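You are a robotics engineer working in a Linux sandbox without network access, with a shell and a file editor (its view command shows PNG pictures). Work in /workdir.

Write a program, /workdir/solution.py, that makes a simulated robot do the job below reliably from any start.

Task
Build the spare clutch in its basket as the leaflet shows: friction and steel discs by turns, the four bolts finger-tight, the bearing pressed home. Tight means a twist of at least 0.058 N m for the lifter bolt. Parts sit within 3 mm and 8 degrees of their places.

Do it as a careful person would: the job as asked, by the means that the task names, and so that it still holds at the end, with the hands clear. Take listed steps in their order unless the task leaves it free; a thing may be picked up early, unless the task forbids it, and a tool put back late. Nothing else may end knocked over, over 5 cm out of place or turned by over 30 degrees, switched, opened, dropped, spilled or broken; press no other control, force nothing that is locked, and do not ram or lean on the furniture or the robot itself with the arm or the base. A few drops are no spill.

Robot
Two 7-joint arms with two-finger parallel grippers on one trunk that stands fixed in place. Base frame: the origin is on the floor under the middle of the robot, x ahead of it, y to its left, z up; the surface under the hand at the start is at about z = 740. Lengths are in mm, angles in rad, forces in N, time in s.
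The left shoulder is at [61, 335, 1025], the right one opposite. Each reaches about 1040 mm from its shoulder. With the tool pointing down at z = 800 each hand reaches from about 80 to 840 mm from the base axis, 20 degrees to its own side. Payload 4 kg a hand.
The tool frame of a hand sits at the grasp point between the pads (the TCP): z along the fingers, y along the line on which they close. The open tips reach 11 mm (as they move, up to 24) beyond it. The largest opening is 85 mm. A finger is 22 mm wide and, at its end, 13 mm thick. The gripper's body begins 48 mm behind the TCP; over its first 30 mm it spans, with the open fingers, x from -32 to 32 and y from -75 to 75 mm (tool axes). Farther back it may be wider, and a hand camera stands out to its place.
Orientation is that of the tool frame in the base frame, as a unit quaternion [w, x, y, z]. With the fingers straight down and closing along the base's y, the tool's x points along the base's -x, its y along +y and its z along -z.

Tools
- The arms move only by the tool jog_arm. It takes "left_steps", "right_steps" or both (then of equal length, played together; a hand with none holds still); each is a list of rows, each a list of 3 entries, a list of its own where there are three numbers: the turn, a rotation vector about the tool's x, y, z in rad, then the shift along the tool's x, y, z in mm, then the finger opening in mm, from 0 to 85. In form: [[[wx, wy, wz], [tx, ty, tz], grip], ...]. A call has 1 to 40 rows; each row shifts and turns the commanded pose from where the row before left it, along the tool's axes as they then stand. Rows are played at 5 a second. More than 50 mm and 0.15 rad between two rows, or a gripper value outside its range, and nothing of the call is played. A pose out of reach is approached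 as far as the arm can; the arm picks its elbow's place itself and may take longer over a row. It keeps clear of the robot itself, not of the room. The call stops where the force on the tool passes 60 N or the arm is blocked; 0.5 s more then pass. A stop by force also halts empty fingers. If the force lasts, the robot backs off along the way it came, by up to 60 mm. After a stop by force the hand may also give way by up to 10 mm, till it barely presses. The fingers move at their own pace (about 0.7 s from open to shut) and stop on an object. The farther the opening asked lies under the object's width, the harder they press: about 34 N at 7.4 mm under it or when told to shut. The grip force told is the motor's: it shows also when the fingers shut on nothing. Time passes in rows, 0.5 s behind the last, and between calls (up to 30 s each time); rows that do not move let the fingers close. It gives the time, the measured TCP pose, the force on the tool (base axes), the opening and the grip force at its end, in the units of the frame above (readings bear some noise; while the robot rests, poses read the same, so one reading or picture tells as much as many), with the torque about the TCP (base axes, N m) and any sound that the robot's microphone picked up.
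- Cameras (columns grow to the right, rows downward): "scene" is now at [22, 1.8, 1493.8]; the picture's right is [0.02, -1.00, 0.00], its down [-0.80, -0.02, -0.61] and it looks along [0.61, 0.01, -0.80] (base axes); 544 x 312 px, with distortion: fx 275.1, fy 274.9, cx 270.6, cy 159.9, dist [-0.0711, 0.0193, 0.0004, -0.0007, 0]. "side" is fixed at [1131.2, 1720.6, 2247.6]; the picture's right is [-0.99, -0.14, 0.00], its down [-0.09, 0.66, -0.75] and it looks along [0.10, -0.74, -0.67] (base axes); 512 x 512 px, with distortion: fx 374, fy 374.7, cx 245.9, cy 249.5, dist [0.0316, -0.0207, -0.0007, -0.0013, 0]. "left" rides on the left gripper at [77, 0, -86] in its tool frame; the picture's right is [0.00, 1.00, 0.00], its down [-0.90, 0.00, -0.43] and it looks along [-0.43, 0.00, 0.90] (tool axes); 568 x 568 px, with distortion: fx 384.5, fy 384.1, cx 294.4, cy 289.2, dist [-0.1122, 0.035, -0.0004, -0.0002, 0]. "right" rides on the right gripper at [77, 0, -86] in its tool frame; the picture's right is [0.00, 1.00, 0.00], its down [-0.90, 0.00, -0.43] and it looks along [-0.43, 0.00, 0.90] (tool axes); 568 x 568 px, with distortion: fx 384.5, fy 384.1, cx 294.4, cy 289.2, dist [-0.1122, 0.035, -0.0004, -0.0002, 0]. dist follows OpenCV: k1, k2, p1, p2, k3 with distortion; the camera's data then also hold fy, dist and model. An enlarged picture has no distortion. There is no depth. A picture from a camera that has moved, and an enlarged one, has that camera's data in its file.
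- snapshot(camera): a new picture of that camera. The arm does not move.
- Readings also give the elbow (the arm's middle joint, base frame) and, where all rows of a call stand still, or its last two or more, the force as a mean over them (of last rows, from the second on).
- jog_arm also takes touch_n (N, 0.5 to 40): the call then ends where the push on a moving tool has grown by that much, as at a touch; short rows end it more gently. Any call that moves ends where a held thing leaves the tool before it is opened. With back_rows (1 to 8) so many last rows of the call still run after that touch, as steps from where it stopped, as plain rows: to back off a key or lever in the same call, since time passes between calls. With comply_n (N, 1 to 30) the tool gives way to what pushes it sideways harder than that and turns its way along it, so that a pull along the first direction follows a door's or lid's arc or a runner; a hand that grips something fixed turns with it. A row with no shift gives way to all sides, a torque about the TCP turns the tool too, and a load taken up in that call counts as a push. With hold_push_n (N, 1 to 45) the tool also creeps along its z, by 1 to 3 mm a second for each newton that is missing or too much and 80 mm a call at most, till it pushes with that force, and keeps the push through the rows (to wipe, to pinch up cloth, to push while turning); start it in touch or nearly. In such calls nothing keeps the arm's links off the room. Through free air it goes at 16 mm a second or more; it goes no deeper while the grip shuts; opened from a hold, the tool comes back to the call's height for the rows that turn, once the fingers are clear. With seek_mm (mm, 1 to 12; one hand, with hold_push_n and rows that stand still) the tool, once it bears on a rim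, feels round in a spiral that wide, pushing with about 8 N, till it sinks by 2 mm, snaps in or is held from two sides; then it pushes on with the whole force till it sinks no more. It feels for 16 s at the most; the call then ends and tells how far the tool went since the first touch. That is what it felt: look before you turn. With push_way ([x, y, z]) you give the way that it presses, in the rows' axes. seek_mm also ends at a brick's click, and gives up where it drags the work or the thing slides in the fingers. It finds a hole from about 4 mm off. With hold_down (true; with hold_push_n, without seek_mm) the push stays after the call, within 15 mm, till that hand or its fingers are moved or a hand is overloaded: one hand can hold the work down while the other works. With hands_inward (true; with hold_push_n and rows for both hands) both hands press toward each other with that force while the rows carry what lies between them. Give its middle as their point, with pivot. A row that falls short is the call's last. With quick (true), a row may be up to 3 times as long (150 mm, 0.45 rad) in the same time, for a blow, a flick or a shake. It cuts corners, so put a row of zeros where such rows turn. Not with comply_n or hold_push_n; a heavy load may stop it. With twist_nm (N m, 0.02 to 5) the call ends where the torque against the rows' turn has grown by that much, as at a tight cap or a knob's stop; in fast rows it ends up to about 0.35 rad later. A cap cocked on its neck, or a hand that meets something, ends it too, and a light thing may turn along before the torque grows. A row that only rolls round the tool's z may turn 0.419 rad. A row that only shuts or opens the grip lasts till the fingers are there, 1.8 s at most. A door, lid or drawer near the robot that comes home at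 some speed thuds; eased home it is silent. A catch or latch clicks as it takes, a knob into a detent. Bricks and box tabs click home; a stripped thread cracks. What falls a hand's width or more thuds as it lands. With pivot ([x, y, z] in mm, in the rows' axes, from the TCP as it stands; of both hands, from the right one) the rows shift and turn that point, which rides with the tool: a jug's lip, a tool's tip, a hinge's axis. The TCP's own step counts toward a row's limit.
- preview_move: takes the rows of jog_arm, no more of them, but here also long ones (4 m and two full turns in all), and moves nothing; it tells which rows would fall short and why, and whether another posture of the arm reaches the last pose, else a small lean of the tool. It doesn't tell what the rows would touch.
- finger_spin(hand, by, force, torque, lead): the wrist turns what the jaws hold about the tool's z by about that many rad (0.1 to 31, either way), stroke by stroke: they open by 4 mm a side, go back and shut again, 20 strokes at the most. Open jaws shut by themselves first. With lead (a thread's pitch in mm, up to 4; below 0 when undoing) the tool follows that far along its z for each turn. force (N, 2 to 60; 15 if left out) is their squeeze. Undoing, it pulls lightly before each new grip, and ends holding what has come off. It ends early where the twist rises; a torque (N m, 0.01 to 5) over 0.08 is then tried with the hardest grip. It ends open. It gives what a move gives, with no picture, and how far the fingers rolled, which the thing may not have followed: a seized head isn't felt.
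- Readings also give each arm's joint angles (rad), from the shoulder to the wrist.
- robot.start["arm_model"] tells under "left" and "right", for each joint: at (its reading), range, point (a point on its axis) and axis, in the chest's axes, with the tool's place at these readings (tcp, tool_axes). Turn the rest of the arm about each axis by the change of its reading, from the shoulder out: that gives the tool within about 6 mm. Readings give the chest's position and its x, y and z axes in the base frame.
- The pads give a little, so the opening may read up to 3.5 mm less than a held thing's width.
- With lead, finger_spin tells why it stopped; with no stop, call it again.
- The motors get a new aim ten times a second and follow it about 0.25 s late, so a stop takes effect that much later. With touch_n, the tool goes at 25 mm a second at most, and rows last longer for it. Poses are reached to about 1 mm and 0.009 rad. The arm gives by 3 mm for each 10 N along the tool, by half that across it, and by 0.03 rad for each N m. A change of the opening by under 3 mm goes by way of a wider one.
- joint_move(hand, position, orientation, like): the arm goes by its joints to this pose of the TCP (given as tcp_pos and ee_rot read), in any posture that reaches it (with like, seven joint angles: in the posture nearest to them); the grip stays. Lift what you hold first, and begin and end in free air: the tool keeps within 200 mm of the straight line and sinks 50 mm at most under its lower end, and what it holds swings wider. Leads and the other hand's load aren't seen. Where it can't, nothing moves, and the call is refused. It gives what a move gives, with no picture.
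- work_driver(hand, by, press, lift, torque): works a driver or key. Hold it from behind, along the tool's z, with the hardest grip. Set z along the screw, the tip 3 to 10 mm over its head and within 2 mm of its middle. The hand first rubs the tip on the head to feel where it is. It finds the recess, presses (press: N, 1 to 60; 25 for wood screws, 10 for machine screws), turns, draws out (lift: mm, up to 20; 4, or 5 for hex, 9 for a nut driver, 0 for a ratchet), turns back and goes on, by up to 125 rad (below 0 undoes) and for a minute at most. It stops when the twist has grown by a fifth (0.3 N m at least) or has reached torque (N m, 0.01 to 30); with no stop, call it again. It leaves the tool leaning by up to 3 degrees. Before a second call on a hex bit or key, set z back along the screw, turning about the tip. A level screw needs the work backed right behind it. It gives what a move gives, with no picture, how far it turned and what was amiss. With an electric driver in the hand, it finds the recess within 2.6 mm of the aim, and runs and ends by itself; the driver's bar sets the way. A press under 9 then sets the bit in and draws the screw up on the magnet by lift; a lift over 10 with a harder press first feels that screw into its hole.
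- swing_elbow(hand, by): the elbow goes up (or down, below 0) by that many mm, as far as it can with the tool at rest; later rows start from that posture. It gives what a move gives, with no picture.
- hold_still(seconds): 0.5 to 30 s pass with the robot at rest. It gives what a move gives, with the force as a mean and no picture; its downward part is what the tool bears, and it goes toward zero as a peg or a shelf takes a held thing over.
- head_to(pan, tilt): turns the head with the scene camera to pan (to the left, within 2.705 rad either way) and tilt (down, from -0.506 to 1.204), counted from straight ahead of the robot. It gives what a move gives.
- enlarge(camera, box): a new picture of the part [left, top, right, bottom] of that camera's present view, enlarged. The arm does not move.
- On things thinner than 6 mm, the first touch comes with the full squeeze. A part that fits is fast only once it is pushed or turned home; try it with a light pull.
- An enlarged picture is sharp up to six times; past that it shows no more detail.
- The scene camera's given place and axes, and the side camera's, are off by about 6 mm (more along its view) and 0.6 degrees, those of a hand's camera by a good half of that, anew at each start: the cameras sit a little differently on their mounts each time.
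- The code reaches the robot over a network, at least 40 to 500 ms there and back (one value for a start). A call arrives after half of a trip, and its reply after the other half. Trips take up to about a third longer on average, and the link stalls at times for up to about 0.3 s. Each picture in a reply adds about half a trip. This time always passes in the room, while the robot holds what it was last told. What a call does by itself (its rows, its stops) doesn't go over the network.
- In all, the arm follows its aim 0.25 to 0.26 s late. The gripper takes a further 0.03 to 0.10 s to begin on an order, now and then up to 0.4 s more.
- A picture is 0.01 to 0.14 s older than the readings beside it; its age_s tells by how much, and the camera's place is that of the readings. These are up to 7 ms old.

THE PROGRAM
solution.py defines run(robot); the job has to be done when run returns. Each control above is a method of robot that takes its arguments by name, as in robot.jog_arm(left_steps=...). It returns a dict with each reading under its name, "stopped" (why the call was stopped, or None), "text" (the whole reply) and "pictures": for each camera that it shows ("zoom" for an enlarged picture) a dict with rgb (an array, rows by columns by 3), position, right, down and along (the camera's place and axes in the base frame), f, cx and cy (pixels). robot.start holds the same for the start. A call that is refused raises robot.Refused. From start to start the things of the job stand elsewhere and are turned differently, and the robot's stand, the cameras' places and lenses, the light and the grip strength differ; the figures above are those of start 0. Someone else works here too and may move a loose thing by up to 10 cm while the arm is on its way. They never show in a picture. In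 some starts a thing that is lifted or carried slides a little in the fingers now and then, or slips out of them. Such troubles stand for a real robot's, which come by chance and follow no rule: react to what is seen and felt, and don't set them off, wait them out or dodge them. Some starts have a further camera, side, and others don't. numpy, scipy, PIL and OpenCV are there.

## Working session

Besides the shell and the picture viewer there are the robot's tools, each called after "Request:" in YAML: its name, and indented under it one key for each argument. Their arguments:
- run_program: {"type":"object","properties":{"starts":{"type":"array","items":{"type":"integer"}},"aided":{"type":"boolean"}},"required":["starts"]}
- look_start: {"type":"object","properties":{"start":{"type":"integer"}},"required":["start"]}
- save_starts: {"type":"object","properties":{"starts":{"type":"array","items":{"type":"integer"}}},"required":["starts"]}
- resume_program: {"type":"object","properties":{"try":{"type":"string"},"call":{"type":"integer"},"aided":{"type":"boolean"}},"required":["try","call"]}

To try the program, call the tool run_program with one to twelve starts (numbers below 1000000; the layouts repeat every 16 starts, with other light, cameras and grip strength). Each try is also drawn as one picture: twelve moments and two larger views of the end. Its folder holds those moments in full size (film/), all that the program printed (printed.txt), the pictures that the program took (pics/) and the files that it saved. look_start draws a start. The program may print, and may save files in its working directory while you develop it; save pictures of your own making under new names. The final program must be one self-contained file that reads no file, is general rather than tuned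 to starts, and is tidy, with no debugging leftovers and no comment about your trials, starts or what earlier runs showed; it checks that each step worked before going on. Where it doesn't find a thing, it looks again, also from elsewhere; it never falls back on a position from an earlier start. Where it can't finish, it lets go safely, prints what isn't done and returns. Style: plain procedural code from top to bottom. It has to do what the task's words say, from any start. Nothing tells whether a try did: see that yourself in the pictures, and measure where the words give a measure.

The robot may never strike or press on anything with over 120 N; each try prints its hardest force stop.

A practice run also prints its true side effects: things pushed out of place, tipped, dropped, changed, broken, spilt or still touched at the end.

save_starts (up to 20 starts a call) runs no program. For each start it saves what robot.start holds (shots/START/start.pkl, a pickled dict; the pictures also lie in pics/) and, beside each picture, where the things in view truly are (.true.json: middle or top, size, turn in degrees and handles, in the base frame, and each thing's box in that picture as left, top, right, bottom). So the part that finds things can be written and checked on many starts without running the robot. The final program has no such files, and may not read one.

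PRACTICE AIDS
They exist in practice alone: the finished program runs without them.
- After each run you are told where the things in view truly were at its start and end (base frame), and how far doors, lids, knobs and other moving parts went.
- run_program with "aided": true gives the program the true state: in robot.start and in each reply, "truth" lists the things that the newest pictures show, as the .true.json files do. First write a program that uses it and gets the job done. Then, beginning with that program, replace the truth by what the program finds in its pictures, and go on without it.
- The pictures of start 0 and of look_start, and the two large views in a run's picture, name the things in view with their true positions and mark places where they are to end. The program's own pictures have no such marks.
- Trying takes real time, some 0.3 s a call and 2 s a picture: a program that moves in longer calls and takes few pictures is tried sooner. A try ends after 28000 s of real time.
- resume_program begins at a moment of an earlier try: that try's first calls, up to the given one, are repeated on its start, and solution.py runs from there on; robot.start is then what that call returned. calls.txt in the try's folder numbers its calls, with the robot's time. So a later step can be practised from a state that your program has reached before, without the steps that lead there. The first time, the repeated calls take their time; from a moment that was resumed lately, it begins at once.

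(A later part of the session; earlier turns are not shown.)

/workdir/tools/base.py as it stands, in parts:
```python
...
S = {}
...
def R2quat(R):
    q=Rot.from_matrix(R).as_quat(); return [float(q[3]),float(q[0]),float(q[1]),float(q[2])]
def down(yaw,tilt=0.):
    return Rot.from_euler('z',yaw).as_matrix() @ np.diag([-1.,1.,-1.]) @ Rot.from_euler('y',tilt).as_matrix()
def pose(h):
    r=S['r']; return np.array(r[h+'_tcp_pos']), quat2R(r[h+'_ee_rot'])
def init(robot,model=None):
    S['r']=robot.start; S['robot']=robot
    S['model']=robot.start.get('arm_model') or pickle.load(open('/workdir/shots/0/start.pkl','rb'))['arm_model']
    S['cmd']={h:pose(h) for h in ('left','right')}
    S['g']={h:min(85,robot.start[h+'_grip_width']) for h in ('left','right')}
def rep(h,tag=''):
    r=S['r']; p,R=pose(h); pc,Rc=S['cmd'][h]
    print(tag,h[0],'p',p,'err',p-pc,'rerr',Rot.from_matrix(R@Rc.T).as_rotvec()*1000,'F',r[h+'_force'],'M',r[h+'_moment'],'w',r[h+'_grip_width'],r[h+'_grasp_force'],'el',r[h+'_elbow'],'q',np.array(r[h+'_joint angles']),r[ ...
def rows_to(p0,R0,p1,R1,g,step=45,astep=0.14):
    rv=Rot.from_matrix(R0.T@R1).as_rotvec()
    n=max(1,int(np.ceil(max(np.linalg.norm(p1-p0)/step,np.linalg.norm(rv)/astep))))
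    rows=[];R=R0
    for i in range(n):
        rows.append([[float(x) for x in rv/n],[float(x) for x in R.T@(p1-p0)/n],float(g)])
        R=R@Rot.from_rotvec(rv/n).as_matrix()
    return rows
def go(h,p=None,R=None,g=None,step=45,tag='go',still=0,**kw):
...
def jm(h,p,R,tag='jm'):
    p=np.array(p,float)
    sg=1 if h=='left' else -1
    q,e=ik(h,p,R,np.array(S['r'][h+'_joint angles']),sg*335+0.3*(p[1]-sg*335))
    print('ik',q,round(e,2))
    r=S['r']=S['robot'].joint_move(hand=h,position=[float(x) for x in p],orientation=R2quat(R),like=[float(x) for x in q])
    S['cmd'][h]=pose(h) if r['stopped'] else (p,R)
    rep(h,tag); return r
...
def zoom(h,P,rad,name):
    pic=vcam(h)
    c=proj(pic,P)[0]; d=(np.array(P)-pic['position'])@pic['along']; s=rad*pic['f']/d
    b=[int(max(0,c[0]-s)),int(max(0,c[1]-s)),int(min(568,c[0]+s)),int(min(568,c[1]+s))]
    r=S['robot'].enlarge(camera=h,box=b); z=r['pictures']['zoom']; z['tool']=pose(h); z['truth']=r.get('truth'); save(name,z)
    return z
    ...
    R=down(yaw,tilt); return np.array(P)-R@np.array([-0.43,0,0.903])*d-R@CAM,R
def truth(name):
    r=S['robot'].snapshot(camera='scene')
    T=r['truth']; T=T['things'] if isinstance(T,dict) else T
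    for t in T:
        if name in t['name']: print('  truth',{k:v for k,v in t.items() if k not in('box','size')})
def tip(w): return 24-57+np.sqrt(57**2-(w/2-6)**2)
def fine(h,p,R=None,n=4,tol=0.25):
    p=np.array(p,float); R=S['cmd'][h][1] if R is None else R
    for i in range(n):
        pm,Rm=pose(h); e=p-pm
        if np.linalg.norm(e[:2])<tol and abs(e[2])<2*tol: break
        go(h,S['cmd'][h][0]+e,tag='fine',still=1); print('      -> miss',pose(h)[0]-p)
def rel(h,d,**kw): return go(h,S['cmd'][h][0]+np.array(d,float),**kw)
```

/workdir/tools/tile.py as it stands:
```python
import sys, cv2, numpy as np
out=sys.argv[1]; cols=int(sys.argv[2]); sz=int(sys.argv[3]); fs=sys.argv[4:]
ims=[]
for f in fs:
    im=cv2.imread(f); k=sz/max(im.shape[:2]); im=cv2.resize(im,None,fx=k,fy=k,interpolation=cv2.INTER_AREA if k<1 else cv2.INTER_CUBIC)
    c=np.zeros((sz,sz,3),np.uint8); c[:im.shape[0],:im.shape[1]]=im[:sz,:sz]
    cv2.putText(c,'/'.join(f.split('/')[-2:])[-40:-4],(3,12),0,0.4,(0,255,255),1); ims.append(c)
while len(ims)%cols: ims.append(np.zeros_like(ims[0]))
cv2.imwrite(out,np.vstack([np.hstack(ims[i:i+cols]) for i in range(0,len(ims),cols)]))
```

View /workdir/out/a.png

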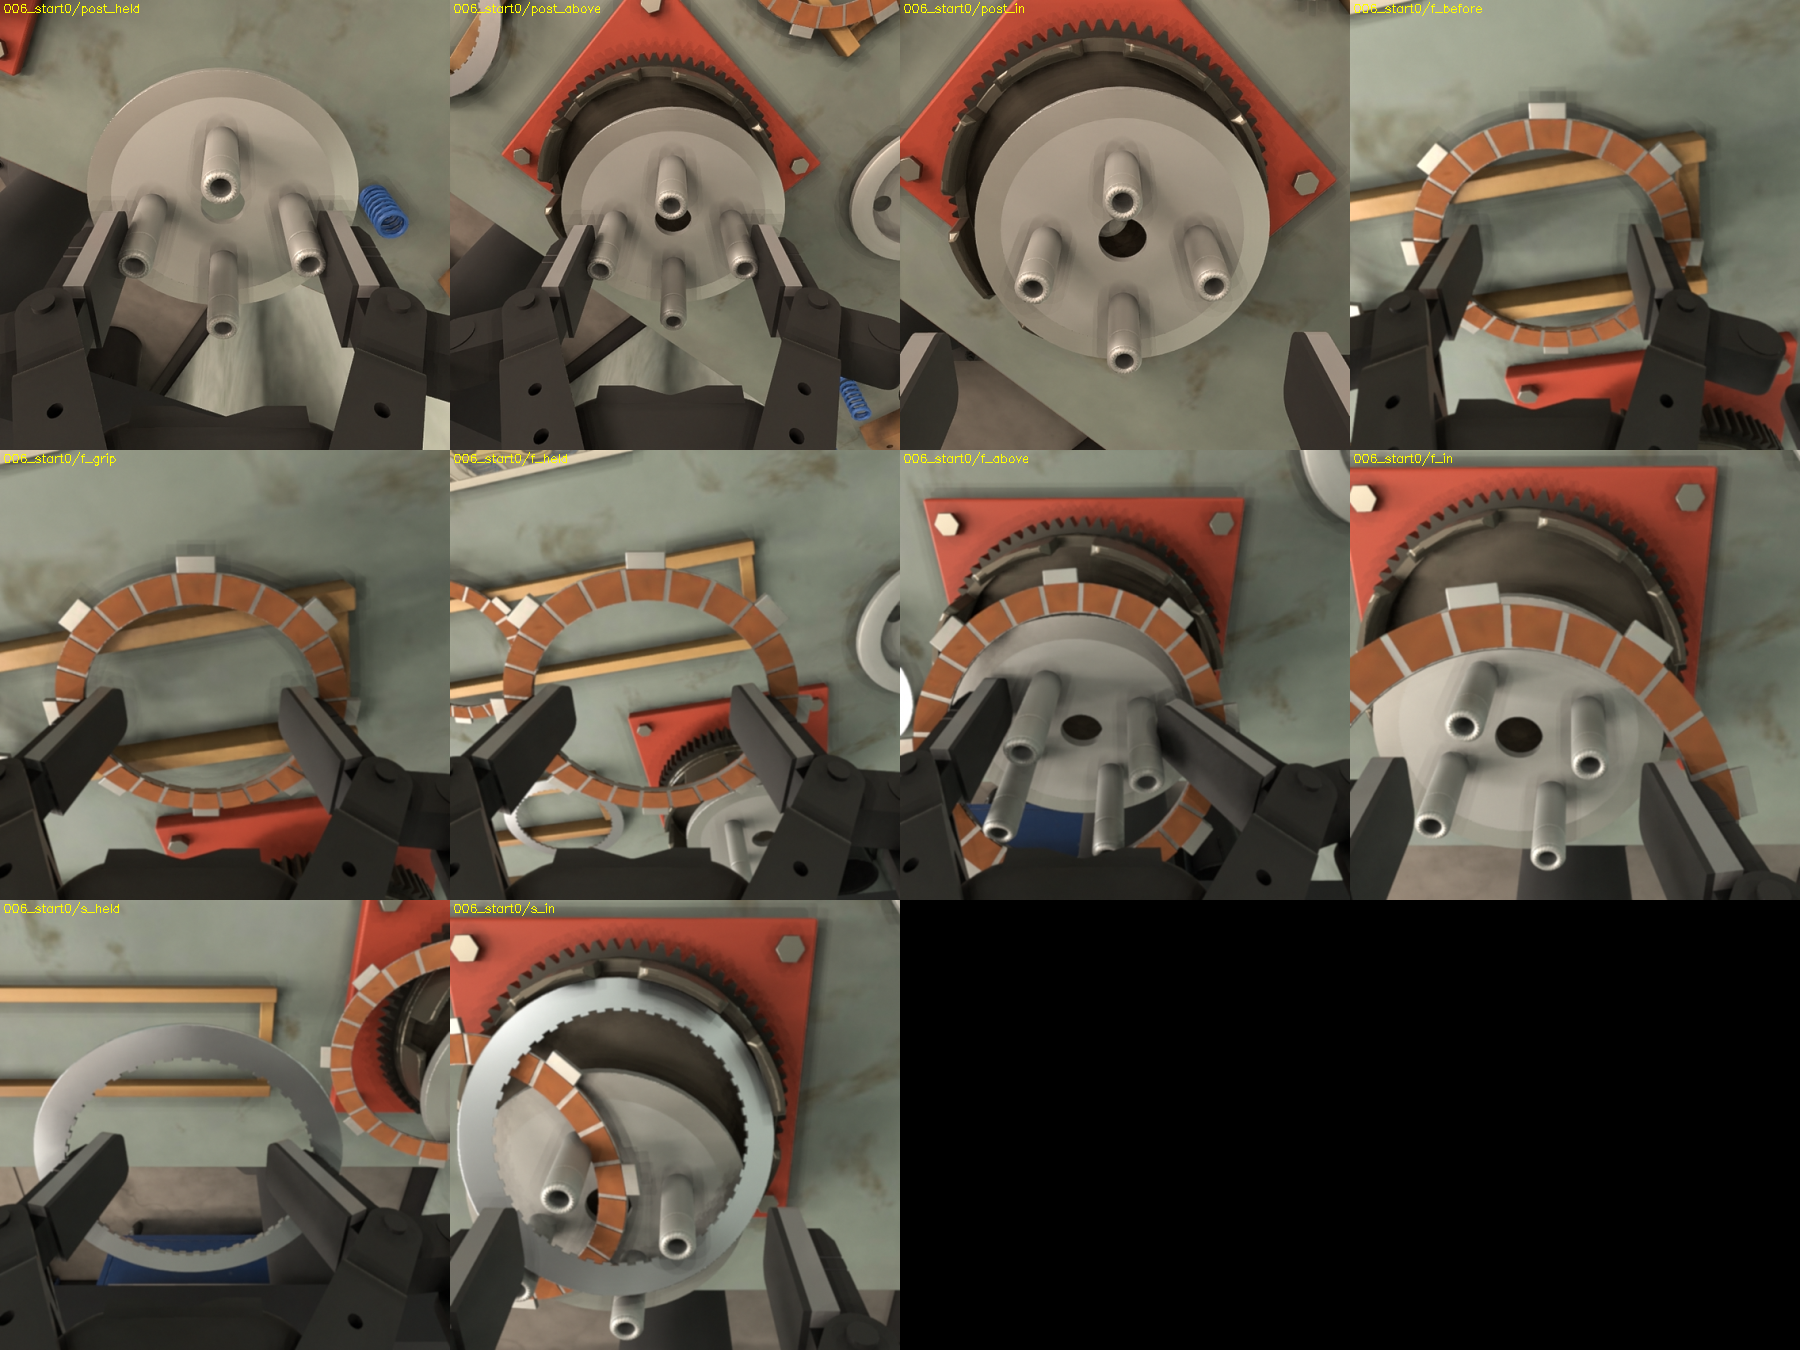

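```bash
cd /workdir; python3 - <<'E'
s=open('tools/base.py').read()
a=s.index('def rep('); b=s.index('def rows_to')
s=s[:a]+'''LOG=open('log.txt','w') if __name__!='base' else None
def log(*a):
    print(*a,file=LOG,flush=True)
def rep(h,tag=''):
    r=S['r']; p,R=pose(h); pc,Rc=S['cmd'][h]
    f=lambda v,n=1:' '.join('%.*f'%(n,x) for x in v)
    log(S['robot']._n,tag,h[0],'p',f(p),'| e',f(p-pc),'| F',f(r[h+'_force']),'| M',f(r[h+'_moment'],2),'| w',r[h+'_grip_width'],r[h+'_grasp_force'],'t',r['time_s'],(r['stopped'] or '')[:90].replace('stopped in ','').replace(' (left hand)','').replace(' (right hand)','').split(';')[0],r.get('sound') or '')
'''+s[b:]
s=s.replace("    print('ik',q,round(e,2))\n","").replace("; print('      -> miss',pose(h)[0]-p)","")
s=s.replace("def truth(name):","def truth(name,near=None):").replace("if name in t['name']: print('  truth',{k:v for k,v in t.items() if k not in('box','size')})","if name in t['name'] and (near is None or np.hypot(*(np.array(t['centre'])[:2]-near[:2]))<90): log('  truth',t['name'],t['centre'],t['yaw'],t['tilt'],t['foot_top_z'])")
s+='''
def extra():
    known=('time_s','left_','right_','chest','head pan','left joints','right joints')
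    log('   TEXT',[l for l in S['r']['text'].split('\\n') if not l.startswith(known)])
'''
open('tools/base.py','w').write(s)
E
cat tools/base.py > solution.py; cat >> solution.py <<'E'
B=np.array([535,20,0.]); D=np.radians
def disc(name,P,yaw,tag,zs):
    h='left'
    P=np.array([*P,0.]); z=750+tip(71)
    go(h,P+[0,0,z+85],down(D(yaw)),g=60)
    go(h,P+[0,0,z],step=20,still=1)
    go(h,g=74)
    go(h,P+[0,0,z+85],step=25); truth(name,P)
    zoom(h,pose(h)[0]+[0,0,-15],80,tag+'_held')
    go(h,B+[0,0,z+85],down(D(180)))
    go(h,B+[0,0,z+55],still=1,step=15); fine(h,B+[0,0,z+55],n=2,tol=0.5); truth(name,B)
    rel(h,[0,0,-25],step=3,touch_n=4); truth(name,B)
    go(h,g=62); rel(h,[0,0,60]); truth(name,B)
    zoom(h,B+[0,0,790],80,tag+'_in')
def run(robot):
    init(robot)
    go('left',[480,300,950],down(D(90))); go('left',R=down(D(180)))
    h='right'
    P=np.array([485,-167,0.]); z=780-18+tip(64)
    jm(h,P+[0,0,z+50],down(D(208)))
    go(h,P+[0,0,z],g=78,step=20,still=1)
    go(h,g=0)
    go(h,P+[0,0,z+75],step=25)
    go(h,B+[0,0,z+66],down(D(225)),still=1); fine(h,B+[0,0,z+66],n=2,tol=0.5)
    rel(h,[0,0,-32],step=4,touch_n=8); truth('post')
    go(h,g=78); rel(h,[0,0,50]); truth('post')
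    zoom(h,B+[0,0,790],80,'post_in')
    go(h,[500,-200,950])
    disc('fric',[685,50],180-11,'f1',0)
    disc('steel',[506,178],180,'s1',0)
    disc('fric',[685,195],180-17,'f2',0)
E
```

```text
(no output)
```

Request:
run_program:
  starts: [0]
  aided: true

```text
start 0: the program ran to its end; ended at 102 s after 66 calls; force stops 0; side effects: none; picture: runs/007_start0/film.png
truly, at the start (base frame, mm): four-post plate middle [485.0, -167.0, 760.0], turned -17.0 degrees; friction disc middle [685.0, 340.0, 753.0], turned -68.0 degrees; plain steel disc middle [509.0, 388.0, 749.0], turned -80.0 degrees; friction disc middle [685.0, 195.0, 753.0], turned -62.0 degrees; plain steel disc middle [506.0, 178.0, 753.0], turned -91.0 degrees; friction disc middle [685.0, 50.0, 753.0], turned -56.0 degrees; clutch centre middle [643.0, -123.0, 752.0], turned 21.0 degrees; lifter plate middle [786.0, -278.0, 744.0], turned -130.0 degrees; clutch spring middle [492.0, -268.0, 756.0], turned -57.0 degrees; clutch spring middle [682.0, -256.0, 756.0], turned 116.0 degrees; clutch spring middle [434.0, -307.0, 756.0], turned 55.0 degrees; clutch spring middle [707.0, -407.0, 756.0], turned 109.0 degrees; lifter bolt middle [424.0, -397.0, 751.0], turned 94.0 degrees; lifter bolt middle [506.0, -428.0, 751.0], turned 153.0 degrees; lifter bolt middle [640.0, -391.0, 751.0], turned 147.0 degrees; lifter bolt middle [582.0, -275.0, 751.0], turned 125.0 degrees
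truly, at the end (base frame, mm): four-post plate middle [535.0, 20.0, 798.0], turned 0.0 degrees; friction disc middle [685.0, 340.0, 753.0], turned -68.0 degrees; plain steel disc middle [509.0, 388.0, 749.0], turned -80.0 degrees; friction disc middle [535.0, 21.0, 784.0], turned -45.0 degrees; plain steel disc middle [507.0, 180.0, 753.0], turned -91.0 degrees; friction disc middle [685.0, 49.0, 753.0], turned -56.0 degrees; clutch centre middle [643.0, -123.0, 752.0], turned 21.0 degrees; lifter plate middle [786.0, -278.0, 744.0], turned -130.0 degrees; clutch spring middle [492.0, -268.0, 756.0], turned -57.0 degrees; clutch spring middle [682.0, -256.0, 756.0], turned 116.0 degrees; clutch spring middle [434.0, -307.0, 756.0], turned 55.0 degrees; clutch spring middle [707.0, -407.0, 756.0], turned 109.0 degrees; lifter bolt middle [424.0, -397.0, 751.0], turned 94.0 degrees; lifter bolt middle [640.0, -391.0, 751.0], turned 147.0 degrees; lifter bolt middle [582.0, -275.0, 751.0], turned 125.0 degrees; orange ball bearing middle [692.0, -335.0, 744.0], turned 106.0 degrees
```

```bash
cd /workdir; R=$(ls -d runs/*|tail -1); echo $R; cat $R/log.txt; python3 tools/tile.py out/a.png 4 400 $R/{post_in,f1_held,f1_in,s1_held,s1_in,f2_held,f2_in}.png
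```

```text
runs/007_start0
2 go l p 479.3 299.9 951.1 | e -0.7 -0.1 1.1 | F -0.7 -0.6 -0.4 | M 0.00 -0.04 0.04 | w 85.1 0.0 t 3.2  
3 go l p 480.7 300.1 950.5 | e 0.7 0.1 0.5 | F 0.8 0.5 -0.6 | M 0.00 0.00 -0.03 | w 85.1 0.1 t 6.4  
4 jm r p 484.9 -167.2 829.5 | e -0.1 -0.2 -0.2 | F 0.1 0.5 -0.5 | M 0.01 0.00 0.02 | w 85.0 0.0 t 17.1  
5 go r p 485.4 -167.6 779.7 | e 0.4 -0.6 -0.0 | F -0.1 0.6 -0.9 | M -0.01 -0.01 0.01 | w 78.3 0.1 t 18.7  
6 go r p 485.8 -167.1 780.2 | e 0.8 -0.1 0.5 | F 0.3 -1.4 3.0 | M 0.10 0.01 -0.02 | w 65.5 33.8 t 20.5  
7 go r p 484.8 -166.0 855.3 | e -0.2 1.0 0.6 | F 0.2 0.1 -1.5 | M 0.00 0.01 0.00 | w 65.5 33.4 t 21.9  
8 go r p 533.3 21.7 845.4 | e -1.7 1.7 -0.3 | F -0.6 0.2 -1.0 | M 0.01 0.02 -0.02 | w 65.5 33.6 t 24.1  
9 fine r p 536.1 18.8 845.5 | e -0.6 0.5 -0.5 | F -0.1 0.3 -1.6 | M 0.01 0.03 0.03 | w 65.5 33.4 t 25.4  
10 fine r p 534.8 20.4 845.4 | e -0.8 0.9 -0.9 | F -0.4 0.3 -1.4 | M 0.00 -0.01 -0.02 | w 65.5 33.8 t 26.8  
11 go r p 535.8 20.0 818.4 | e 0.0 0.0 0.0 | F 0.3 1.5 -0.5 | M 0.09 0.00 -0.01 | w 65.5 33.3 t 29.4 row 8: the force on the tool changed by as much as was asked 
  truth four-post plate [535.0, 20.0, 798.0] 1.0 0 [778.0, 818.0]
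13 go r p 535.8 19.1 818.5 | e 0.0 -0.9 0.1 | F -0.1 -0.1 0.6 | M -0.01 0.00 0.02 | w 78.6 0.1 t 31.1  
14 go r p 536.6 17.5 869.8 | e 0.8 -2.5 1.4 | F 0.1 0.3 0.3 | M -0.01 0.00 0.03 | w 78.6 0.1 t 32.4  
  truth four-post plate [535.0, 20.0, 798.0] 1.0 0 [778.0, 818.0]
17 go r p 498.9 -201.0 951.9 | e -1.1 -1.0 1.9 | F -0.5 0.1 -0.1 | M 0.00 0.02 -0.04 | w 78.6 0.0 t 35.6  
18 go l p 684.8 48.0 852.1 | e -0.2 -2.0 1.3 | F 1.3 -0.2 -0.3 | M 0.03 0.00 0.02 | w 60.2 0.0 t 38.2  
19 go l p 685.2 49.5 768.7 | e 0.2 -0.5 2.9 | F 1.3 -0.1 -0.1 | M -0.01 0.02 -0.02 | w 60.2 0.1 t 40.2  
20 go l p 685.2 49.4 769.2 | e 0.2 -0.6 3.4 | F -0.5 0.0 0.8 | M 0.05 -0.02 0.03 | w 74.2 0.0 t 41.5  
21 go l p 682.9 48.8 852.2 | e -2.1 -1.2 1.4 | F -0.3 0.4 -0.4 | M 0.02 0.02 0.02 | w 74.2 0.1 t 43.2  
  truth friction disc [685.0, 49.0, 753.0] -56.0 0 [752.0, 755.0]
24 go l p 534.9 18.6 850.9 | e -0.1 -1.4 0.1 | F 0.6 0.3 0.3 | M 0.02 -0.01 -0.02 | w 74.2 0.0 t 46.8  
25 go l p 535.2 18.7 821.9 | e 0.2 -1.3 1.1 | F 0.0 -0.2 -0.4 | M 0.05 0.04 0.02 | w 74.2 0.0 t 49.0  
26 fine l p 534.4 20.2 821.9 | e -0.4 -1.1 2.3 | F 0.4 0.2 0.2 | M 0.00 0.01 -0.01 | w 74.2 0.1 t 50.3  
27 fine l p 535.4 20.1 820.6 | e 0.0 -1.0 2.1 | F -0.9 0.2 -0.1 | M 0.01 -0.01 0.00 | w 74.2 0.0 t 51.5  
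29 go l p 535.3 21.2 798.1 | e 0.0 0.0 0.0 | F -0.9 -0.9 0.6 | M 0.06 0.04 0.00 | w 74.2 0.1 t 54.9 row 9: the force on the tool changed by as much as was asked 
31 go l p 536.2 22.2 801.2 | e 0.9 1.0 3.1 | F -0.5 2.4 5.4 | M 0.09 0.10 0.04 | w 63.2 1.6 t 56.6  
32 go l p 536.0 20.2 857.6 | e 0.7 -1.0 -0.5 | F 0.3 0.4 -0.1 | M 0.01 -0.01 -0.03 | w 62.2 0.1 t 57.8  
35 go l p 504.2 178.0 849.6 | e -1.8 0.0 -1.2 | F -0.3 0.0 -0.6 | M 0.06 -0.03 0.00 | w 60.3 0.1 t 60.6  
36 go l p 506.7 176.7 769.3 | e 0.7 -1.3 3.5 | F -2.3 0.6 8.5 | M -0.35 0.05 -0.08 | w 61.0 1.7 t 62.7  
37 go l p 506.9 177.0 770.4 | e 0.9 -1.0 4.6 | F -0.2 0.2 0.6 | M 0.00 -0.03 -0.02 | w 74.3 0.0 t 64.8  
38 go l p 505.7 176.9 851.0 | e -0.3 -1.1 0.2 | F -0.9 -0.4 -0.6 | M -0.02 -0.06 0.00 | w 74.3 0.2 t 66.4  
  truth plain steel disc [507.0, 180.0, 753.0] -91.0 0 [752.0, 754.0]
41 go l p 535.7 17.8 850.1 | e 0.7 -2.2 -0.7 | F 0.2 0.6 -0.5 | M -0.03 0.00 -0.05 | w 74.3 0.1 t 69.1  
42 go l p 535.0 18.5 820.6 | e 0.0 -1.5 -0.2 | F 0.2 0.3 -0.4 | M 0.01 -0.01 -0.01 | w 74.3 0.0 t 70.6  
43 fine l p 535.1 20.4 820.4 | e 0.1 -1.1 -0.5 | F -0.1 0.7 -0.2 | M -0.01 -0.02 -0.02 | w 74.3 0.0 t 71.9  
45 go l p 534.8 20.3 797.7 | e 0.0 0.0 0.0 | F -0.7 -0.6 0.8 | M 0.02 -0.01 -0.04 | w 74.3 0.4 t 75.4 row 9: the force on the tool changed by as much as was asked 
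47 go l p 535.7 20.2 801.6 | e 0.0 0.0 0.0 | F 0.6 0.2 0.7 | M 0.02 0.00 -0.01 | w 63.0 0.2 t 77.5 row 1: the held thing left the tool 
48 go l p 536.0 20.2 862.3 | e 0.3 0.0 0.7 | F 0.1 -0.3 -0.7 | M -0.03 0.00 -0.03 | w 62.4 0.1 t 78.7  
51 go l p 686.4 194.4 851.7 | e 1.4 -0.6 0.9 | F -0.5 -0.9 -0.5 | M 0.08 -0.02 -0.03 | w 60.3 0.0 t 81.8  
52 go l p 685.8 194.1 766.2 | e 0.8 -0.9 0.4 | F 0.0 0.4 0.2 | M 0.00 0.06 0.04 | w 60.3 0.0 t 83.8  
53 go l p 685.8 194.1 766.4 | e 0.8 -0.9 0.6 | F 0.5 0.9 0.0 | M 0.03 0.00 -0.01 | w 74.7 0.0 t 85.1  
54 go l p 683.3 193.5 851.2 | e -1.7 -1.5 0.4 | F -0.3 0.1 -0.6 | M -0.02 0.01 -0.02 | w 74.7 0.1 t 86.7  
  truth friction disc [683.0, 193.0, 842.0] -62.0 0 [840.0, 843.0]
57 go l p 534.1 20.7 849.7 | e -0.9 0.7 -1.1 | F -0.1 -0.4 0.4 | M -0.03 0.00 0.00 | w 74.7 0.1 t 90.5  
58 go l p 532.9 20.7 820.4 | e -2.1 0.7 -0.4 | F -1.1 -0.1 -0.5 | M 0.01 -0.02 -0.01 | w 74.7 0.1 t 92.8  
59 fine l p 536.4 18.9 820.6 | e -0.7 -0.4 -0.5 | F -1.1 -0.2 -0.9 | M -0.01 -0.01 -0.01 | w 74.7 0.1 t 94.0  
60 fine l p 534.2 20.7 821.4 | e -1.5 0.3 0.1 | F 0.6 0.5 -0.4 | M 0.01 -0.01 -0.02 | w 74.7 0.1 t 95.2  
  truth friction disc [534.0, 21.0, 812.0] -45.0 0 [810.0, 813.0]
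62 go l p 535.1 20.7 797.1 | e -0.6 0.3 0.8 | F -1.2 0.3 2.7 | M 0.00 0.03 -0.02 | w 75.0 0.0 t 98.3  
  truth friction disc [534.0, 21.0, 787.0] -45.0 0 [786.0, 789.0]
64 go l p 535.0 20.9 800.7 | e -0.7 0.5 4.4 | F -3.1 1.0 11.8 | M 0.23 0.10 0.10 | w 63.1 2.4 t 100.1  
65 go l p 537.3 20.4 855.0 | e 1.6 -0.0 -1.3 | F -0.6 -0.2 -1.1 | M -0.01 0.00 0.02 | w 61.6 0.0 t 101.3  
  truth friction disc [535.0, 21.0, 784.0] -45.0 0 [783.0, 786.0]
```

View /workdir/out/a.png

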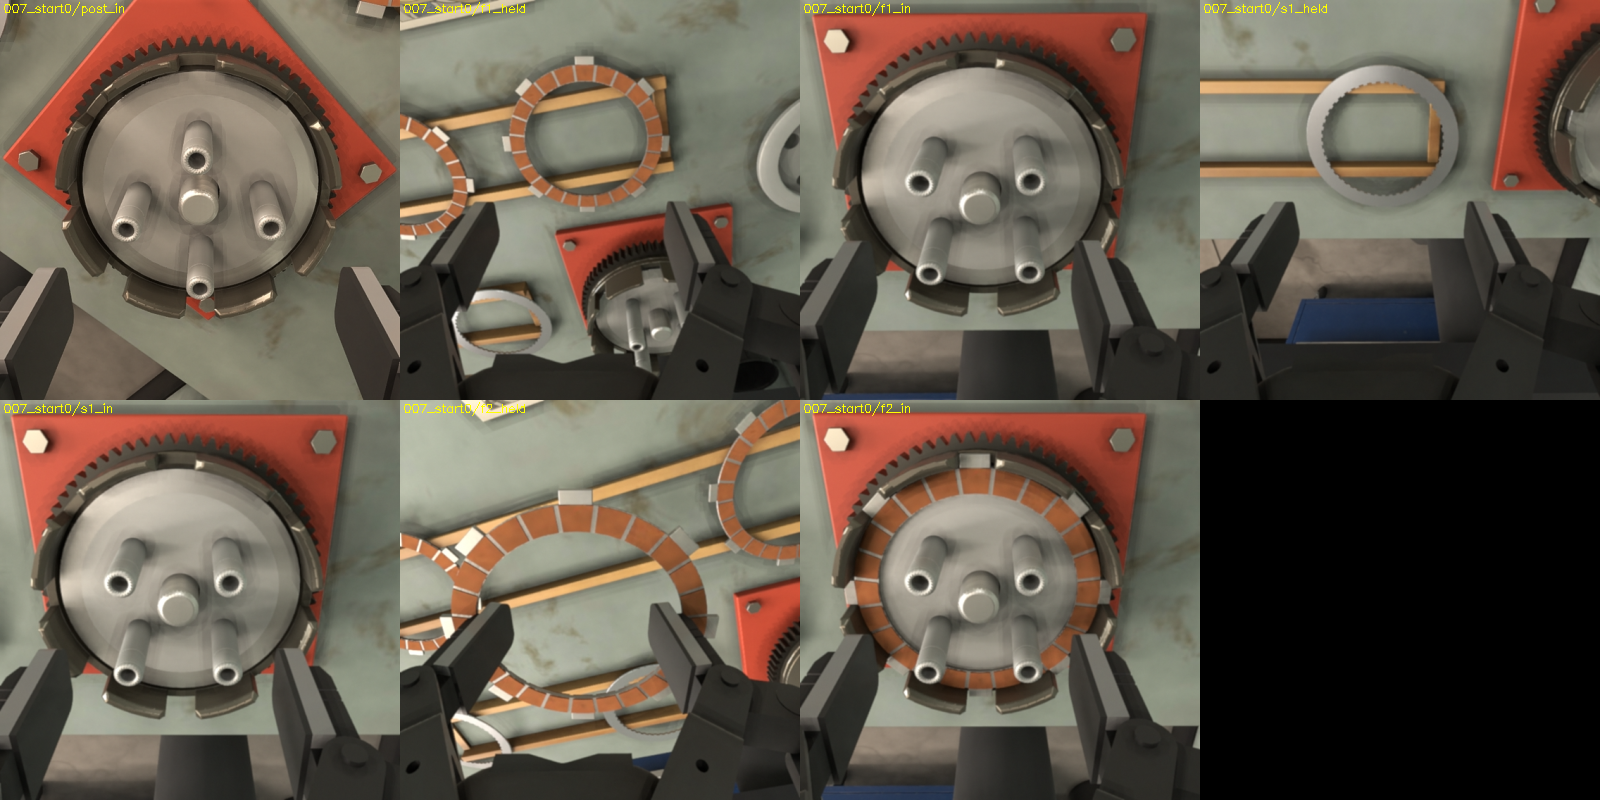

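```bash
cd /workdir; cat tools/base.py > solution.py; cat >> solution.py <<'E'
B=np.array([535,20,0.]); D=np.radians
def raw(h,p,R,kind):
    p0,R0=S['cmd'][h]; p=np.array(p,float)
    d=np.linalg.norm(p-p0); u=(p-p0)/d
    if kind=='fast': rows=rows_to(p0,R0,p,R,60)
    if kind=='still3': rows=rows_to(p0,R0,p,R,60)+[[[0,0,0],[0,0,0],60]]*3
    if kind=='ease':
        ss=[0,d-14,d-6,d-2,d-0.5,d]; rows=rows_to(p0,R0,p0+u*ss[1],R,60,30)
        for a,b in zip(ss[1:-1],ss[2:]): rows+=rows_to(p0+u*a,R,p0+u*b,R,60)
    kw={}
    if kind=='touch': rows=rows_to(p0,R0,p,R,60,10); kw=dict(touch_n=10)
    t=S['r']['time_s']
    S['r']=S['robot'].jog_arm(**{h+'_steps':rows},**kw); S['cmd'][h]=(p,R)
    e=pose(h)[0]-p; t=S['r']['time_s']-t
    S['r']=S['robot'].hold_still(seconds=0.5)
    log(kind,e,'dt %.1f'%t,'after',pose(h)[0]-p)
def run(robot):
    init(robot); h='right'
    rng=np.random.default_rng(1)
    R=down(D(90)); P=np.array([535,-100,900.])
    go(h,P,R,g=60)
    for kind in ('fast','still3','ease','touch'):
        for d in ([0,0,-45],[0,0,0],[40,40,0],[40,40,-40],[0,0,0]): raw(h,P+d,R,kind)
    for i in range(5):
        p=P+rng.normal(size=3)*[2,2,0]; t=S['r']['time_s']
        S['r']=robot.joint_move(hand=h,position=p.tolist(),orientation=R2quat(R),like=S['r'][h+'_joint angles']); S['cmd'][h]=(p,R)
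        log('jm',pose(h)[0]-p,'dt %.1f'%(S['r']['time_s']-t))
    for i in range(8):
        rel(h,[0.3,0,0],tag='x')
    for i in range(8):
        rel(h,[0,0.3,0],tag='y')
    for i in range(8):
        rel(h,[0,0,-1],tag='z')
E
```

```text
(no output)
```

Request:
run_program:
  starts: [0,1]

```text
start 0: the program ran to its end; ended at 109 s after 70 calls; force stops 0; side effects: none; picture: runs/008_start0/film.png
truly, at the start (base frame, mm): four-post plate middle [485.0, -167.0, 760.0], turned -17.0 degrees; friction disc middle [685.0, 340.0, 753.0], turned -68.0 degrees; plain steel disc middle [509.0, 388.0, 749.0], turned -80.0 degrees; friction disc middle [685.0, 195.0, 753.0], turned -62.0 degrees; plain steel disc middle [506.0, 178.0, 753.0], turned -91.0 degrees; friction disc middle [685.0, 50.0, 753.0], turned -56.0 degrees; clutch centre middle [643.0, -123.0, 752.0], turned 21.0 degrees; lifter plate middle [786.0, -278.0, 744.0], turned -130.0 degrees; clutch spring middle [492.0, -268.0, 756.0], turned -57.0 degrees; clutch spring middle [682.0, -256.0, 756.0], turned 116.0 degrees; clutch spring middle [434.0, -307.0, 756.0], turned 55.0 degrees; clutch spring middle [707.0, -407.0, 756.0], turned 109.0 degrees; lifter bolt middle [424.0, -397.0, 751.0], turned 94.0 degrees; lifter bolt middle [506.0, -428.0, 751.0], turned 153.0 degrees; lifter bolt middle [640.0, -391.0, 751.0], turned 147.0 degrees; lifter bolt middle [582.0, -275.0, 751.0], turned 125.0 degrees
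truly, at the end (base frame, mm): four-post plate middle [485.0, -167.0, 760.0], turned -17.0 degrees; friction disc middle [685.0, 340.0, 753.0], turned -68.0 degrees; plain steel disc middle [509.0, 388.0, 749.0], turned -80.0 degrees; friction disc middle [685.0, 195.0, 753.0], turned -62.0 degrees; plain steel disc middle [506.0, 178.0, 753.0], turned -91.0 degrees; friction disc middle [685.0, 50.0, 753.0], turned -56.0 degrees; clutch centre middle [643.0, -123.0, 752.0], turned 21.0 degrees; lifter plate middle [786.0, -278.0, 744.0], turned -130.0 degrees; clutch spring middle [492.0, -268.0, 756.0], turned -57.0 degrees; clutch spring middle [682.0, -256.0, 756.0], turned 116.0 degrees; clutch spring middle [434.0, -307.0, 756.0], turned 55.0 degrees; clutch spring middle [707.0, -407.0, 756.0], turned 109.0 degrees; clutch leaflet middle [874.0, 20.0, 873.0], turned -90.0 degrees

start 1: the program ran to its end; ended at 89 s after 70 calls; force stops 0; side effects: none; picture: runs/008_start1/film.png
truly, at the start (base frame, mm): four-post plate middle [561.0, -162.0, 760.0], turned -104.0 degrees; friction disc middle [749.0, 392.0, 753.0], turned -68.0 degrees; plain steel disc middle [567.0, 373.0, 753.0], turned -91.0 degrees; friction disc middle [735.0, 245.0, 753.0], turned -62.0 degrees; plain steel disc middle [565.0, 250.0, 753.0], turned -90.0 degrees; friction disc middle [735.0, 100.0, 753.0], turned -56.0 degrees; clutch centre middle [713.0, -61.0, 752.0], turned 170.0 degrees; lifter plate middle [743.0, -257.0, 744.0], turned 119.0 degrees; clutch spring middle [873.0, -366.0, 756.0], turned 41.0 degrees; clutch spring middle [473.0, -41.0, 756.0], turned -124.0 degrees; clutch spring middle [699.0, -376.0, 756.0], turned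 -153.0 degrees; clutch spring middle [524.0, -364.0, 756.0], turned -82.0 degrees; lifter bolt middle [557.0, -458.0, 751.0], turned 62.0 degrees; lifter bolt middle [651.0, -379.0, 751.0], turned 42.0 degrees; lifter bolt middle [724.0, -165.0, 751.0], turned 8.0 degrees; lifter bolt middle [648.0, -158.0, 751.0], turned -150.0 degrees
truly, at the end (base frame, mm): four-post plate middle [561.0, -162.0, 760.0], turned -104.0 degrees; friction disc middle [749.0, 392.0, 753.0], turned -68.0 degrees; plain steel disc middle [567.0, 373.0, 753.0], turned -91.0 degrees; friction disc middle [735.0, 245.0, 753.0], turned -62.0 degrees; plain steel disc middle [565.0, 250.0, 753.0], turned -90.0 degrees; friction disc middle [735.0, 100.0, 753.0], turned -56.0 degrees; clutch centre middle [713.0, -61.0, 752.0], turned 170.0 degrees; lifter plate middle [743.0, -257.0, 744.0], turned 119.0 degrees; clutch spring middle [473.0, -41.0, 756.0], turned -124.0 degrees; clutch spring middle [524.0, -364.0, 756.0], turned -82.0 degrees; lifter bolt middle [724.0, -165.0, 751.0], turned 8.0 degrees; lifter bolt middle [648.0, -158.0, 751.0], turned -150.0 degrees; clutch leaflet middle [924.0, 70.0, 873.0], turned -90.0 degrees
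```

```bash
cd /workdir; for R in $(ls -d runs/*|tail -2); do echo $R; ls -l --time-style=full-iso $R/film.png; cut -d'|' -f1,2 $R/log.txt | sed -e 's/ r p .*| e//' > $R/l2.txt; done; paste $(ls -d runs/*|tail -2 | sed 's/$/\/l2.txt/')
```

```text
runs/008_start0
-rw-r--r-- 1 agent agent 1430308 1970-01-01 00:00:00.000000000 +0000 runs/008_start0/film.png
runs/008_start1
-rw-r--r-- 1 agent agent 1423565 1970-01-01 00:00:00.000000000 +0000 runs/008_start1/film.png
2 go -16.8 -34.6 34.0 	2 go 0.0 0.0 0.0 
fast [-17.8 -35.   33.4] dt 1.0 after [-17.8 -34.8  33.2]	fast [-25.1 -61.1  90. ] dt 0.9 after [-25.2 -61.   90. ]
fast [-16.8 -35.8  33.3] dt 1.1 after [-16.7 -36.2  33. ]	fast [-27.6 -61.5  91.2] dt 0.7 after [-26.8 -62.   90. ]
fast [-54.5 -74.   32.7] dt 1.0 after [-54.5 -74.   32.7]	fast [-10.5 -86.8  89.4] dt 1.0 after [-10.4 -86.9  89.4]
fast [-55.5 -72.9  35.4] dt 1.1 after [-55.7 -73.   34.5]	fast [-11.8 -87.2  90.4] dt 0.8 after [-11.5 -87.2  89.5]
fast [-64.4 -61.7  35.7] dt 1.3 after [-64.4 -61.6  35.8]	fast [-15.6 -58.   84.9] dt 1.1 after [-15.5 -57.9  84.9]
still3 [-64.  -61.1  34.9] dt 1.6 after [-64.  -61.1  35. ]	still3 [-16.7 -51.4  90.1] dt 1.4 after [-17.3 -50.8  89.6]
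still3 [-64.1 -60.   34.2] dt 1.7 after [-64.1 -60.1  34.2]	still3 [-16.9 -57.7  87.2] dt 1.4 after [-16.9 -57.7  87.2]
still3 [-54.5 -71.8  33.7] dt 2.0 after [-54.5 -71.8  33.9]	still3 [ -1.6 -82.6  87.3] dt 1.7 after [ -1.6 -82.6  87.4]
still3 [-54.6 -70.2  33.1] dt 1.7 after [-54.5 -70.2  33.1]	still3 [  0.9 -82.7  86.6] dt 1.4 after [  0.9 -82.7  86.6]
still3 [-62.7 -61.7  34.8] dt 1.8 after [-62.6 -61.7  34.8]	still3 [-16.1 -57.8  84.5] dt 1.5 after [-15.9 -57.9  84.4]
ease [-63.1 -60.1  35.1] dt 2.0 after [-63.1 -60.2  35.3]	ease [-17.2 -51.   89.3] dt 1.8 after [-17.3 -51.   89.3]
ease [-64.2 -60.2  34.3] dt 2.1 after [-64.2 -60.3  34.3]	ease [-15.  -58.2  85.1] dt 1.7 after [-15.  -58.2  85.2]
ease [-54.7 -71.4  35.8] dt 2.1 after [-54.7 -71.5  36. ]	ease [ -0.2 -83.9  85. ] dt 1.8 after [ -0.2 -83.9  85.1]
ease [-55.  -71.8  35.1] dt 1.9 after [-55.  -71.7  35.4]	ease [ -0.3 -83.7  84.6] dt 1.6 after [ -0.3 -83.6  84.8]
ease [-64.9 -59.4  34.5] dt 2.1 after [-65.  -59.3  34.6]	ease [-14.6 -57.6  84.5] dt 1.8 after [-14.5 -57.6  84.5]
touch [-64.1 -60.3  35. ] dt 2.6 after [-64.2 -60.3  35.2]	touch [-16.3 -51.3  90.6] dt 2.4 after [-16.3 -51.2  90.5]
touch [-62.7 -59.3  35.2] dt 2.6 after [-62.8 -59.5  34.9]	touch [-16.2 -57.3  84.2] dt 2.3 after [-16.1 -57.6  84.4]
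touch [-54.3 -71.8  34.7] dt 3.2 after [-54.4 -72.   35. ]	touch [ -1.  -83.3  86.4] dt 2.9 after [ -1.  -83.6  86.6]
touch [-53.5 -71.3  36.1] dt 2.4 after [-53.6 -71.3  36.1]	touch [  1.3 -82.6  85.6] dt 2.2 after [  1.3 -82.6  85.4]
touch [-63.4 -59.1  35.2] dt 3.5 after [-63.3 -59.   34.9]	touch [-14.7 -57.7  85.4] dt 3.3 after [-14.6 -57.5  85.2]
jm [ 0.51  0.36 -0.3 ] dt 9.6	jm [ 0.11 -0.54 -0.4 ] dt 9.4
jm [-0.39 -0.41 -0.1 ] dt 1.2	jm [-0.29 -0.11  0.4 ] dt 0.9
jm [-0.33 -0.36  0.5 ] dt 1.0	jm [-0.03 -0.06 -0.5 ] dt 0.8
jm [ 0.11 -0.06  0.4 ] dt 1.1	jm [-0.09  0.44  0.  ] dt 0.8
jm [-0.33  0.23 -0.1 ] dt 1.1	jm [-0.43 -0.47 -0.3 ] dt 0.8
48 x -0.4 0.3 -0.1 	48 x -0.5 -0.5 -0.2 
49 x -0.7 0.3 0.0 	49 x 0.3 -0.4 -0.3 
50 x -1.0 0.3 -0.1 	50 x -0.1 -0.5 -0.3 
51 x 0.2 0.4 0.4 	51 x -0.3 -0.4 -0.2 
52 x -0.2 0.4 0.4 	52 x 0.3 -0.4 -0.3 
53 x 0.4 0.4 0.3 	53 x -0.0 -0.4 -0.3 
54 x -0.0 0.3 0.2 	54 x -0.3 -0.4 -0.2 
55 x -0.3 0.3 0.2 	55 x 0.5 -0.2 -0.1 
56 y -0.3 0.0 0.2 	56 y 0.6 -0.5 -0.2 
57 y -0.3 -0.3 0.2 	57 y 0.6 -0.7 -0.1 
58 y -0.4 0.5 -0.8 	58 y 0.3 0.0 -0.2 
59 y -0.2 0.0 0.3 	59 y 0.3 -0.5 -0.3 
60 y -0.3 -0.3 0.2 	60 y 0.3 0.4 -0.1 
61 y -0.3 -0.6 0.2 	61 y 0.4 0.0 -0.3 
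62 y -0.2 0.2 0.4 	62 y -0.5 0.7 -0.2 
63 y -0.2 -0.2 0.4 	63 y 0.4 0.2 0.1 
64 z -0.4 0.5 -0.2 	64 z -0.5 0.3 -0.3 
65 z -0.3 0.2 0.0 	65 z -0.7 0.4 0.2 
66 z -0.2 0.2 0.0 	66 z 0.2 0.4 -0.3 
67 z -0.2 0.0 -0.2 	67 z 0.4 0.5 0.0 
68 z -0.2 0.1 -0.3 	68 z 0.2 0.3 -0.2 
69 z 0.6 0.1 -0.3 	69 z 0.1 0.1 -0.4 
70 z 0.1 -0.2 0.2 	70 z 0.1 0.1 0.6 
71 z 0.4 0.0 0.1 	71 z 0.4 0.4 -0.6 
```

```bash
cd /workdir; cat >> tools/base.py <<'E'
def land(h,p,R=None,g=None,tol=0.45,n=5,step=25):
    p=np.array(p,float)
    go(h,p,R,g,step=step,tag='land')
    R=S['cmd'][h][1]
    for i in range(n):
        e=p-pose(h)[0]
        if np.linalg.norm(e[:2])<tol and abs(e[2])<0.8: break
        if i==0:
            S['r']=S['robot'].joint_move(hand=h,position=p.tolist(),orientation=R2quat(R),like=S['r'][h+'_joint angles']); rep(h,'  jm')
        else: go(h,S['cmd'][h][0]+0.7*e,tag='  fine')
def roll(h,yaw_from,yaw_to,p=None,g=None):
    n=int(np.ceil(abs(yaw_to-yaw_from)/150))or 1
    p0=S['cmd'][h][0]; p=p0 if p is None else np.array(p,float)
    for i in range(1,n+1): go(h,p0+(p-p0)*i/n,down(np.radians(yaw_from+(yaw_to-yaw_from)*i/n)),g)
E
cat tools/base.py > solution.py; cat >> solution.py <<'E'
B=np.array([535,20,0.]); D=np.radians
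def disc(name,P,yaw,tag,zs,zt=750.5):
    h='left'
    P=np.array([*P,0.]); z=zt+tip(70)
    go(h,P+[0,0,z+85],down(D(yaw)),g=64)
    go(h,P+[0,0,z+8],step=30); land(h,P+[0,0,z])
    go(h,g=75)
    go(h,P+[0,0,z+85],step=25); truth(name,P)
    go(h,B+[0,0,z+85],down(D(180)))
    land(h,B+[0,0,817]); 
    go(h,B+[0,0,783+tip(66)+0.5+zs],step=3,touch_n=4); truth(name,B)
    go(h,g=66); rel(h,[0,0,60]); truth(name,B)
    zoom(h,B+[0,0,790],80,tag+'_in')
def run(robot):
    init(robot)
    roll('left',0,180,[480,300,950])
    h='right'
    P=np.array([485,-167,0.]); z=780-18+tip(64)
    roll(h,0,208,P+[0,0,z+60]); jm(h,P+[0,0,z+50],down(D(208)))
    land(h,P+[0,0,z],g=78)
    go(h,g=0)
    go(h,P+[0,0,z+75],step=25)
    go(h,B+[0,0,z+75],down(D(225))); land(h,B+[0,0,z+64])
    rel(h,[0,0,-32],step=4,touch_n=8)
    go(h,g=78); rel(h,[0,0,50]); truth('post')
    go(h,[500,-200,950])
    disc('fric',[685,50],180-11,'f1',0)
    disc('steel',[506,178],180,'s1',0,751.3)
    disc('fric',[685,195],180-17,'f2',2)
    # tilted steel disc
    h='left'; P=np.array([509,388,749.]); Rt=Rot.from_euler('x',D(-9)).as_matrix(); n=Rt[:,2]
    go(h,P+[0,0,105],Rt@down(D(180)),g=64); zoom(h,P,80,'tilted')
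    go(h,P+n*(tip(64)+8),step=30); go(h,P+n*(tip(70)-3),step=3,touch_n=4)
    zoom(h,P,80,'tilted2')
    go(h,g=75); rel(h,[0,0,90],step=25); truth('steel',P)
    go(h,B+[0,0,852],down(D(180))); truth('steel',B)
    land(h,B+[0,0,817]); go(h,B+[0,0,783+tip(66)+4],step=3,touch_n=4); go(h,g=66); rel(h,[0,0,60]); truth('steel',B)
    disc('fric',[685,340],180-23,'f3',6)
    go('left',[480,300,950])
    h='right'
    P=np.array([643,-123,0.]); z=764-12+tip(26)
    go(h,P+[0,0,z+85],down(D(201)),g=42); jm(h,P+[0,0,z+60],down(D(201)))
    go(h,P+[0,0,z+10]); land(h,P+[0,0,z]); go(h,g=0); go(h,P+[0,0,z+95],step=25); truth('centre')
    zoom(h,pose(h)[0]+[0,0,-25],75,'c_held')
    go(h,B+[0,0,z+95],down(D(180))); land(h,B+[0,0,z+81]); truth('centre')
    zoom(h,pose(h)[0]+[0,0,-25],75,'c_above')
    rel(h,[0,0,-42],step=4,touch_n=8); truth('centre')
    go(h,g=36); rel(h,[0,0,60]); truth('',B)
    zoom(h,B+[0,0,790],80,'c_in')
E
```

```text
(no output)
```

Request:
run_program:
  starts: [0]
  aided: true

```text
start 0: the program ran to its end; ended at 208 s after 147 calls; force stops 0; side effects: none; picture: runs/009_start0/film.png
truly, at the start (base frame, mm): four-post plate middle [485.0, -167.0, 760.0], turned -17.0 degrees; friction disc middle [685.0, 340.0, 753.0], turned -68.0 degrees; plain steel disc middle [509.0, 388.0, 749.0], turned -80.0 degrees; friction disc middle [685.0, 195.0, 753.0], turned -62.0 degrees; plain steel disc middle [506.0, 178.0, 753.0], turned -91.0 degrees; friction disc middle [685.0, 50.0, 753.0], turned -56.0 degrees; clutch centre middle [643.0, -123.0, 752.0], turned 21.0 degrees; lifter plate middle [786.0, -278.0, 744.0], turned -130.0 degrees; clutch spring middle [492.0, -268.0, 756.0], turned -57.0 degrees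; clutch spring middle [682.0, -256.0, 756.0], turned 116.0 degrees; clutch spring middle [434.0, -307.0, 756.0], turned 55.0 degrees; clutch spring middle [707.0, -407.0, 756.0], turned 109.0 degrees; lifter bolt middle [424.0, -397.0, 751.0], turned 94.0 degrees; lifter bolt middle [506.0, -428.0, 751.0], turned 153.0 degrees; lifter bolt middle [640.0, -391.0, 751.0], turned 147.0 degrees; lifter bolt middle [582.0, -275.0, 751.0], turned 125.0 degrees
truly, at the end (base frame, mm): four-post plate middle [535.0, 20.0, 798.0], turned 0.0 degrees; friction disc middle [686.0, 339.0, 753.0], turned -68.0 degrees; plain steel disc middle [509.0, 388.0, 749.0], turned -80.0 degrees; friction disc middle [684.0, 195.0, 753.0], turned -62.0 degrees; plain steel disc middle [506.0, 178.0, 753.0], turned -91.0 degrees; friction disc middle [687.0, 51.0, 753.0], turned -56.0 degrees; clutch centre middle [535.0, 20.0, 795.0], turned 0.0 degrees; lifter plate middle [786.0, -278.0, 744.0], turned -130.0 degrees; clutch spring middle [492.0, -268.0, 756.0], turned -57.0 degrees; clutch spring middle [682.0, -256.0, 756.0], turned 116.0 degrees; clutch spring middle [434.0, -307.0, 756.0], turned 55.0 degrees; clutch spring middle [707.0, -407.0, 756.0], turned 109.0 degrees; orange ball bearing middle [692.0, -335.0, 744.0], turned 106.0 degrees; clutch leaflet middle [874.0, 20.0, 873.0], turned -90.0 degrees
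```

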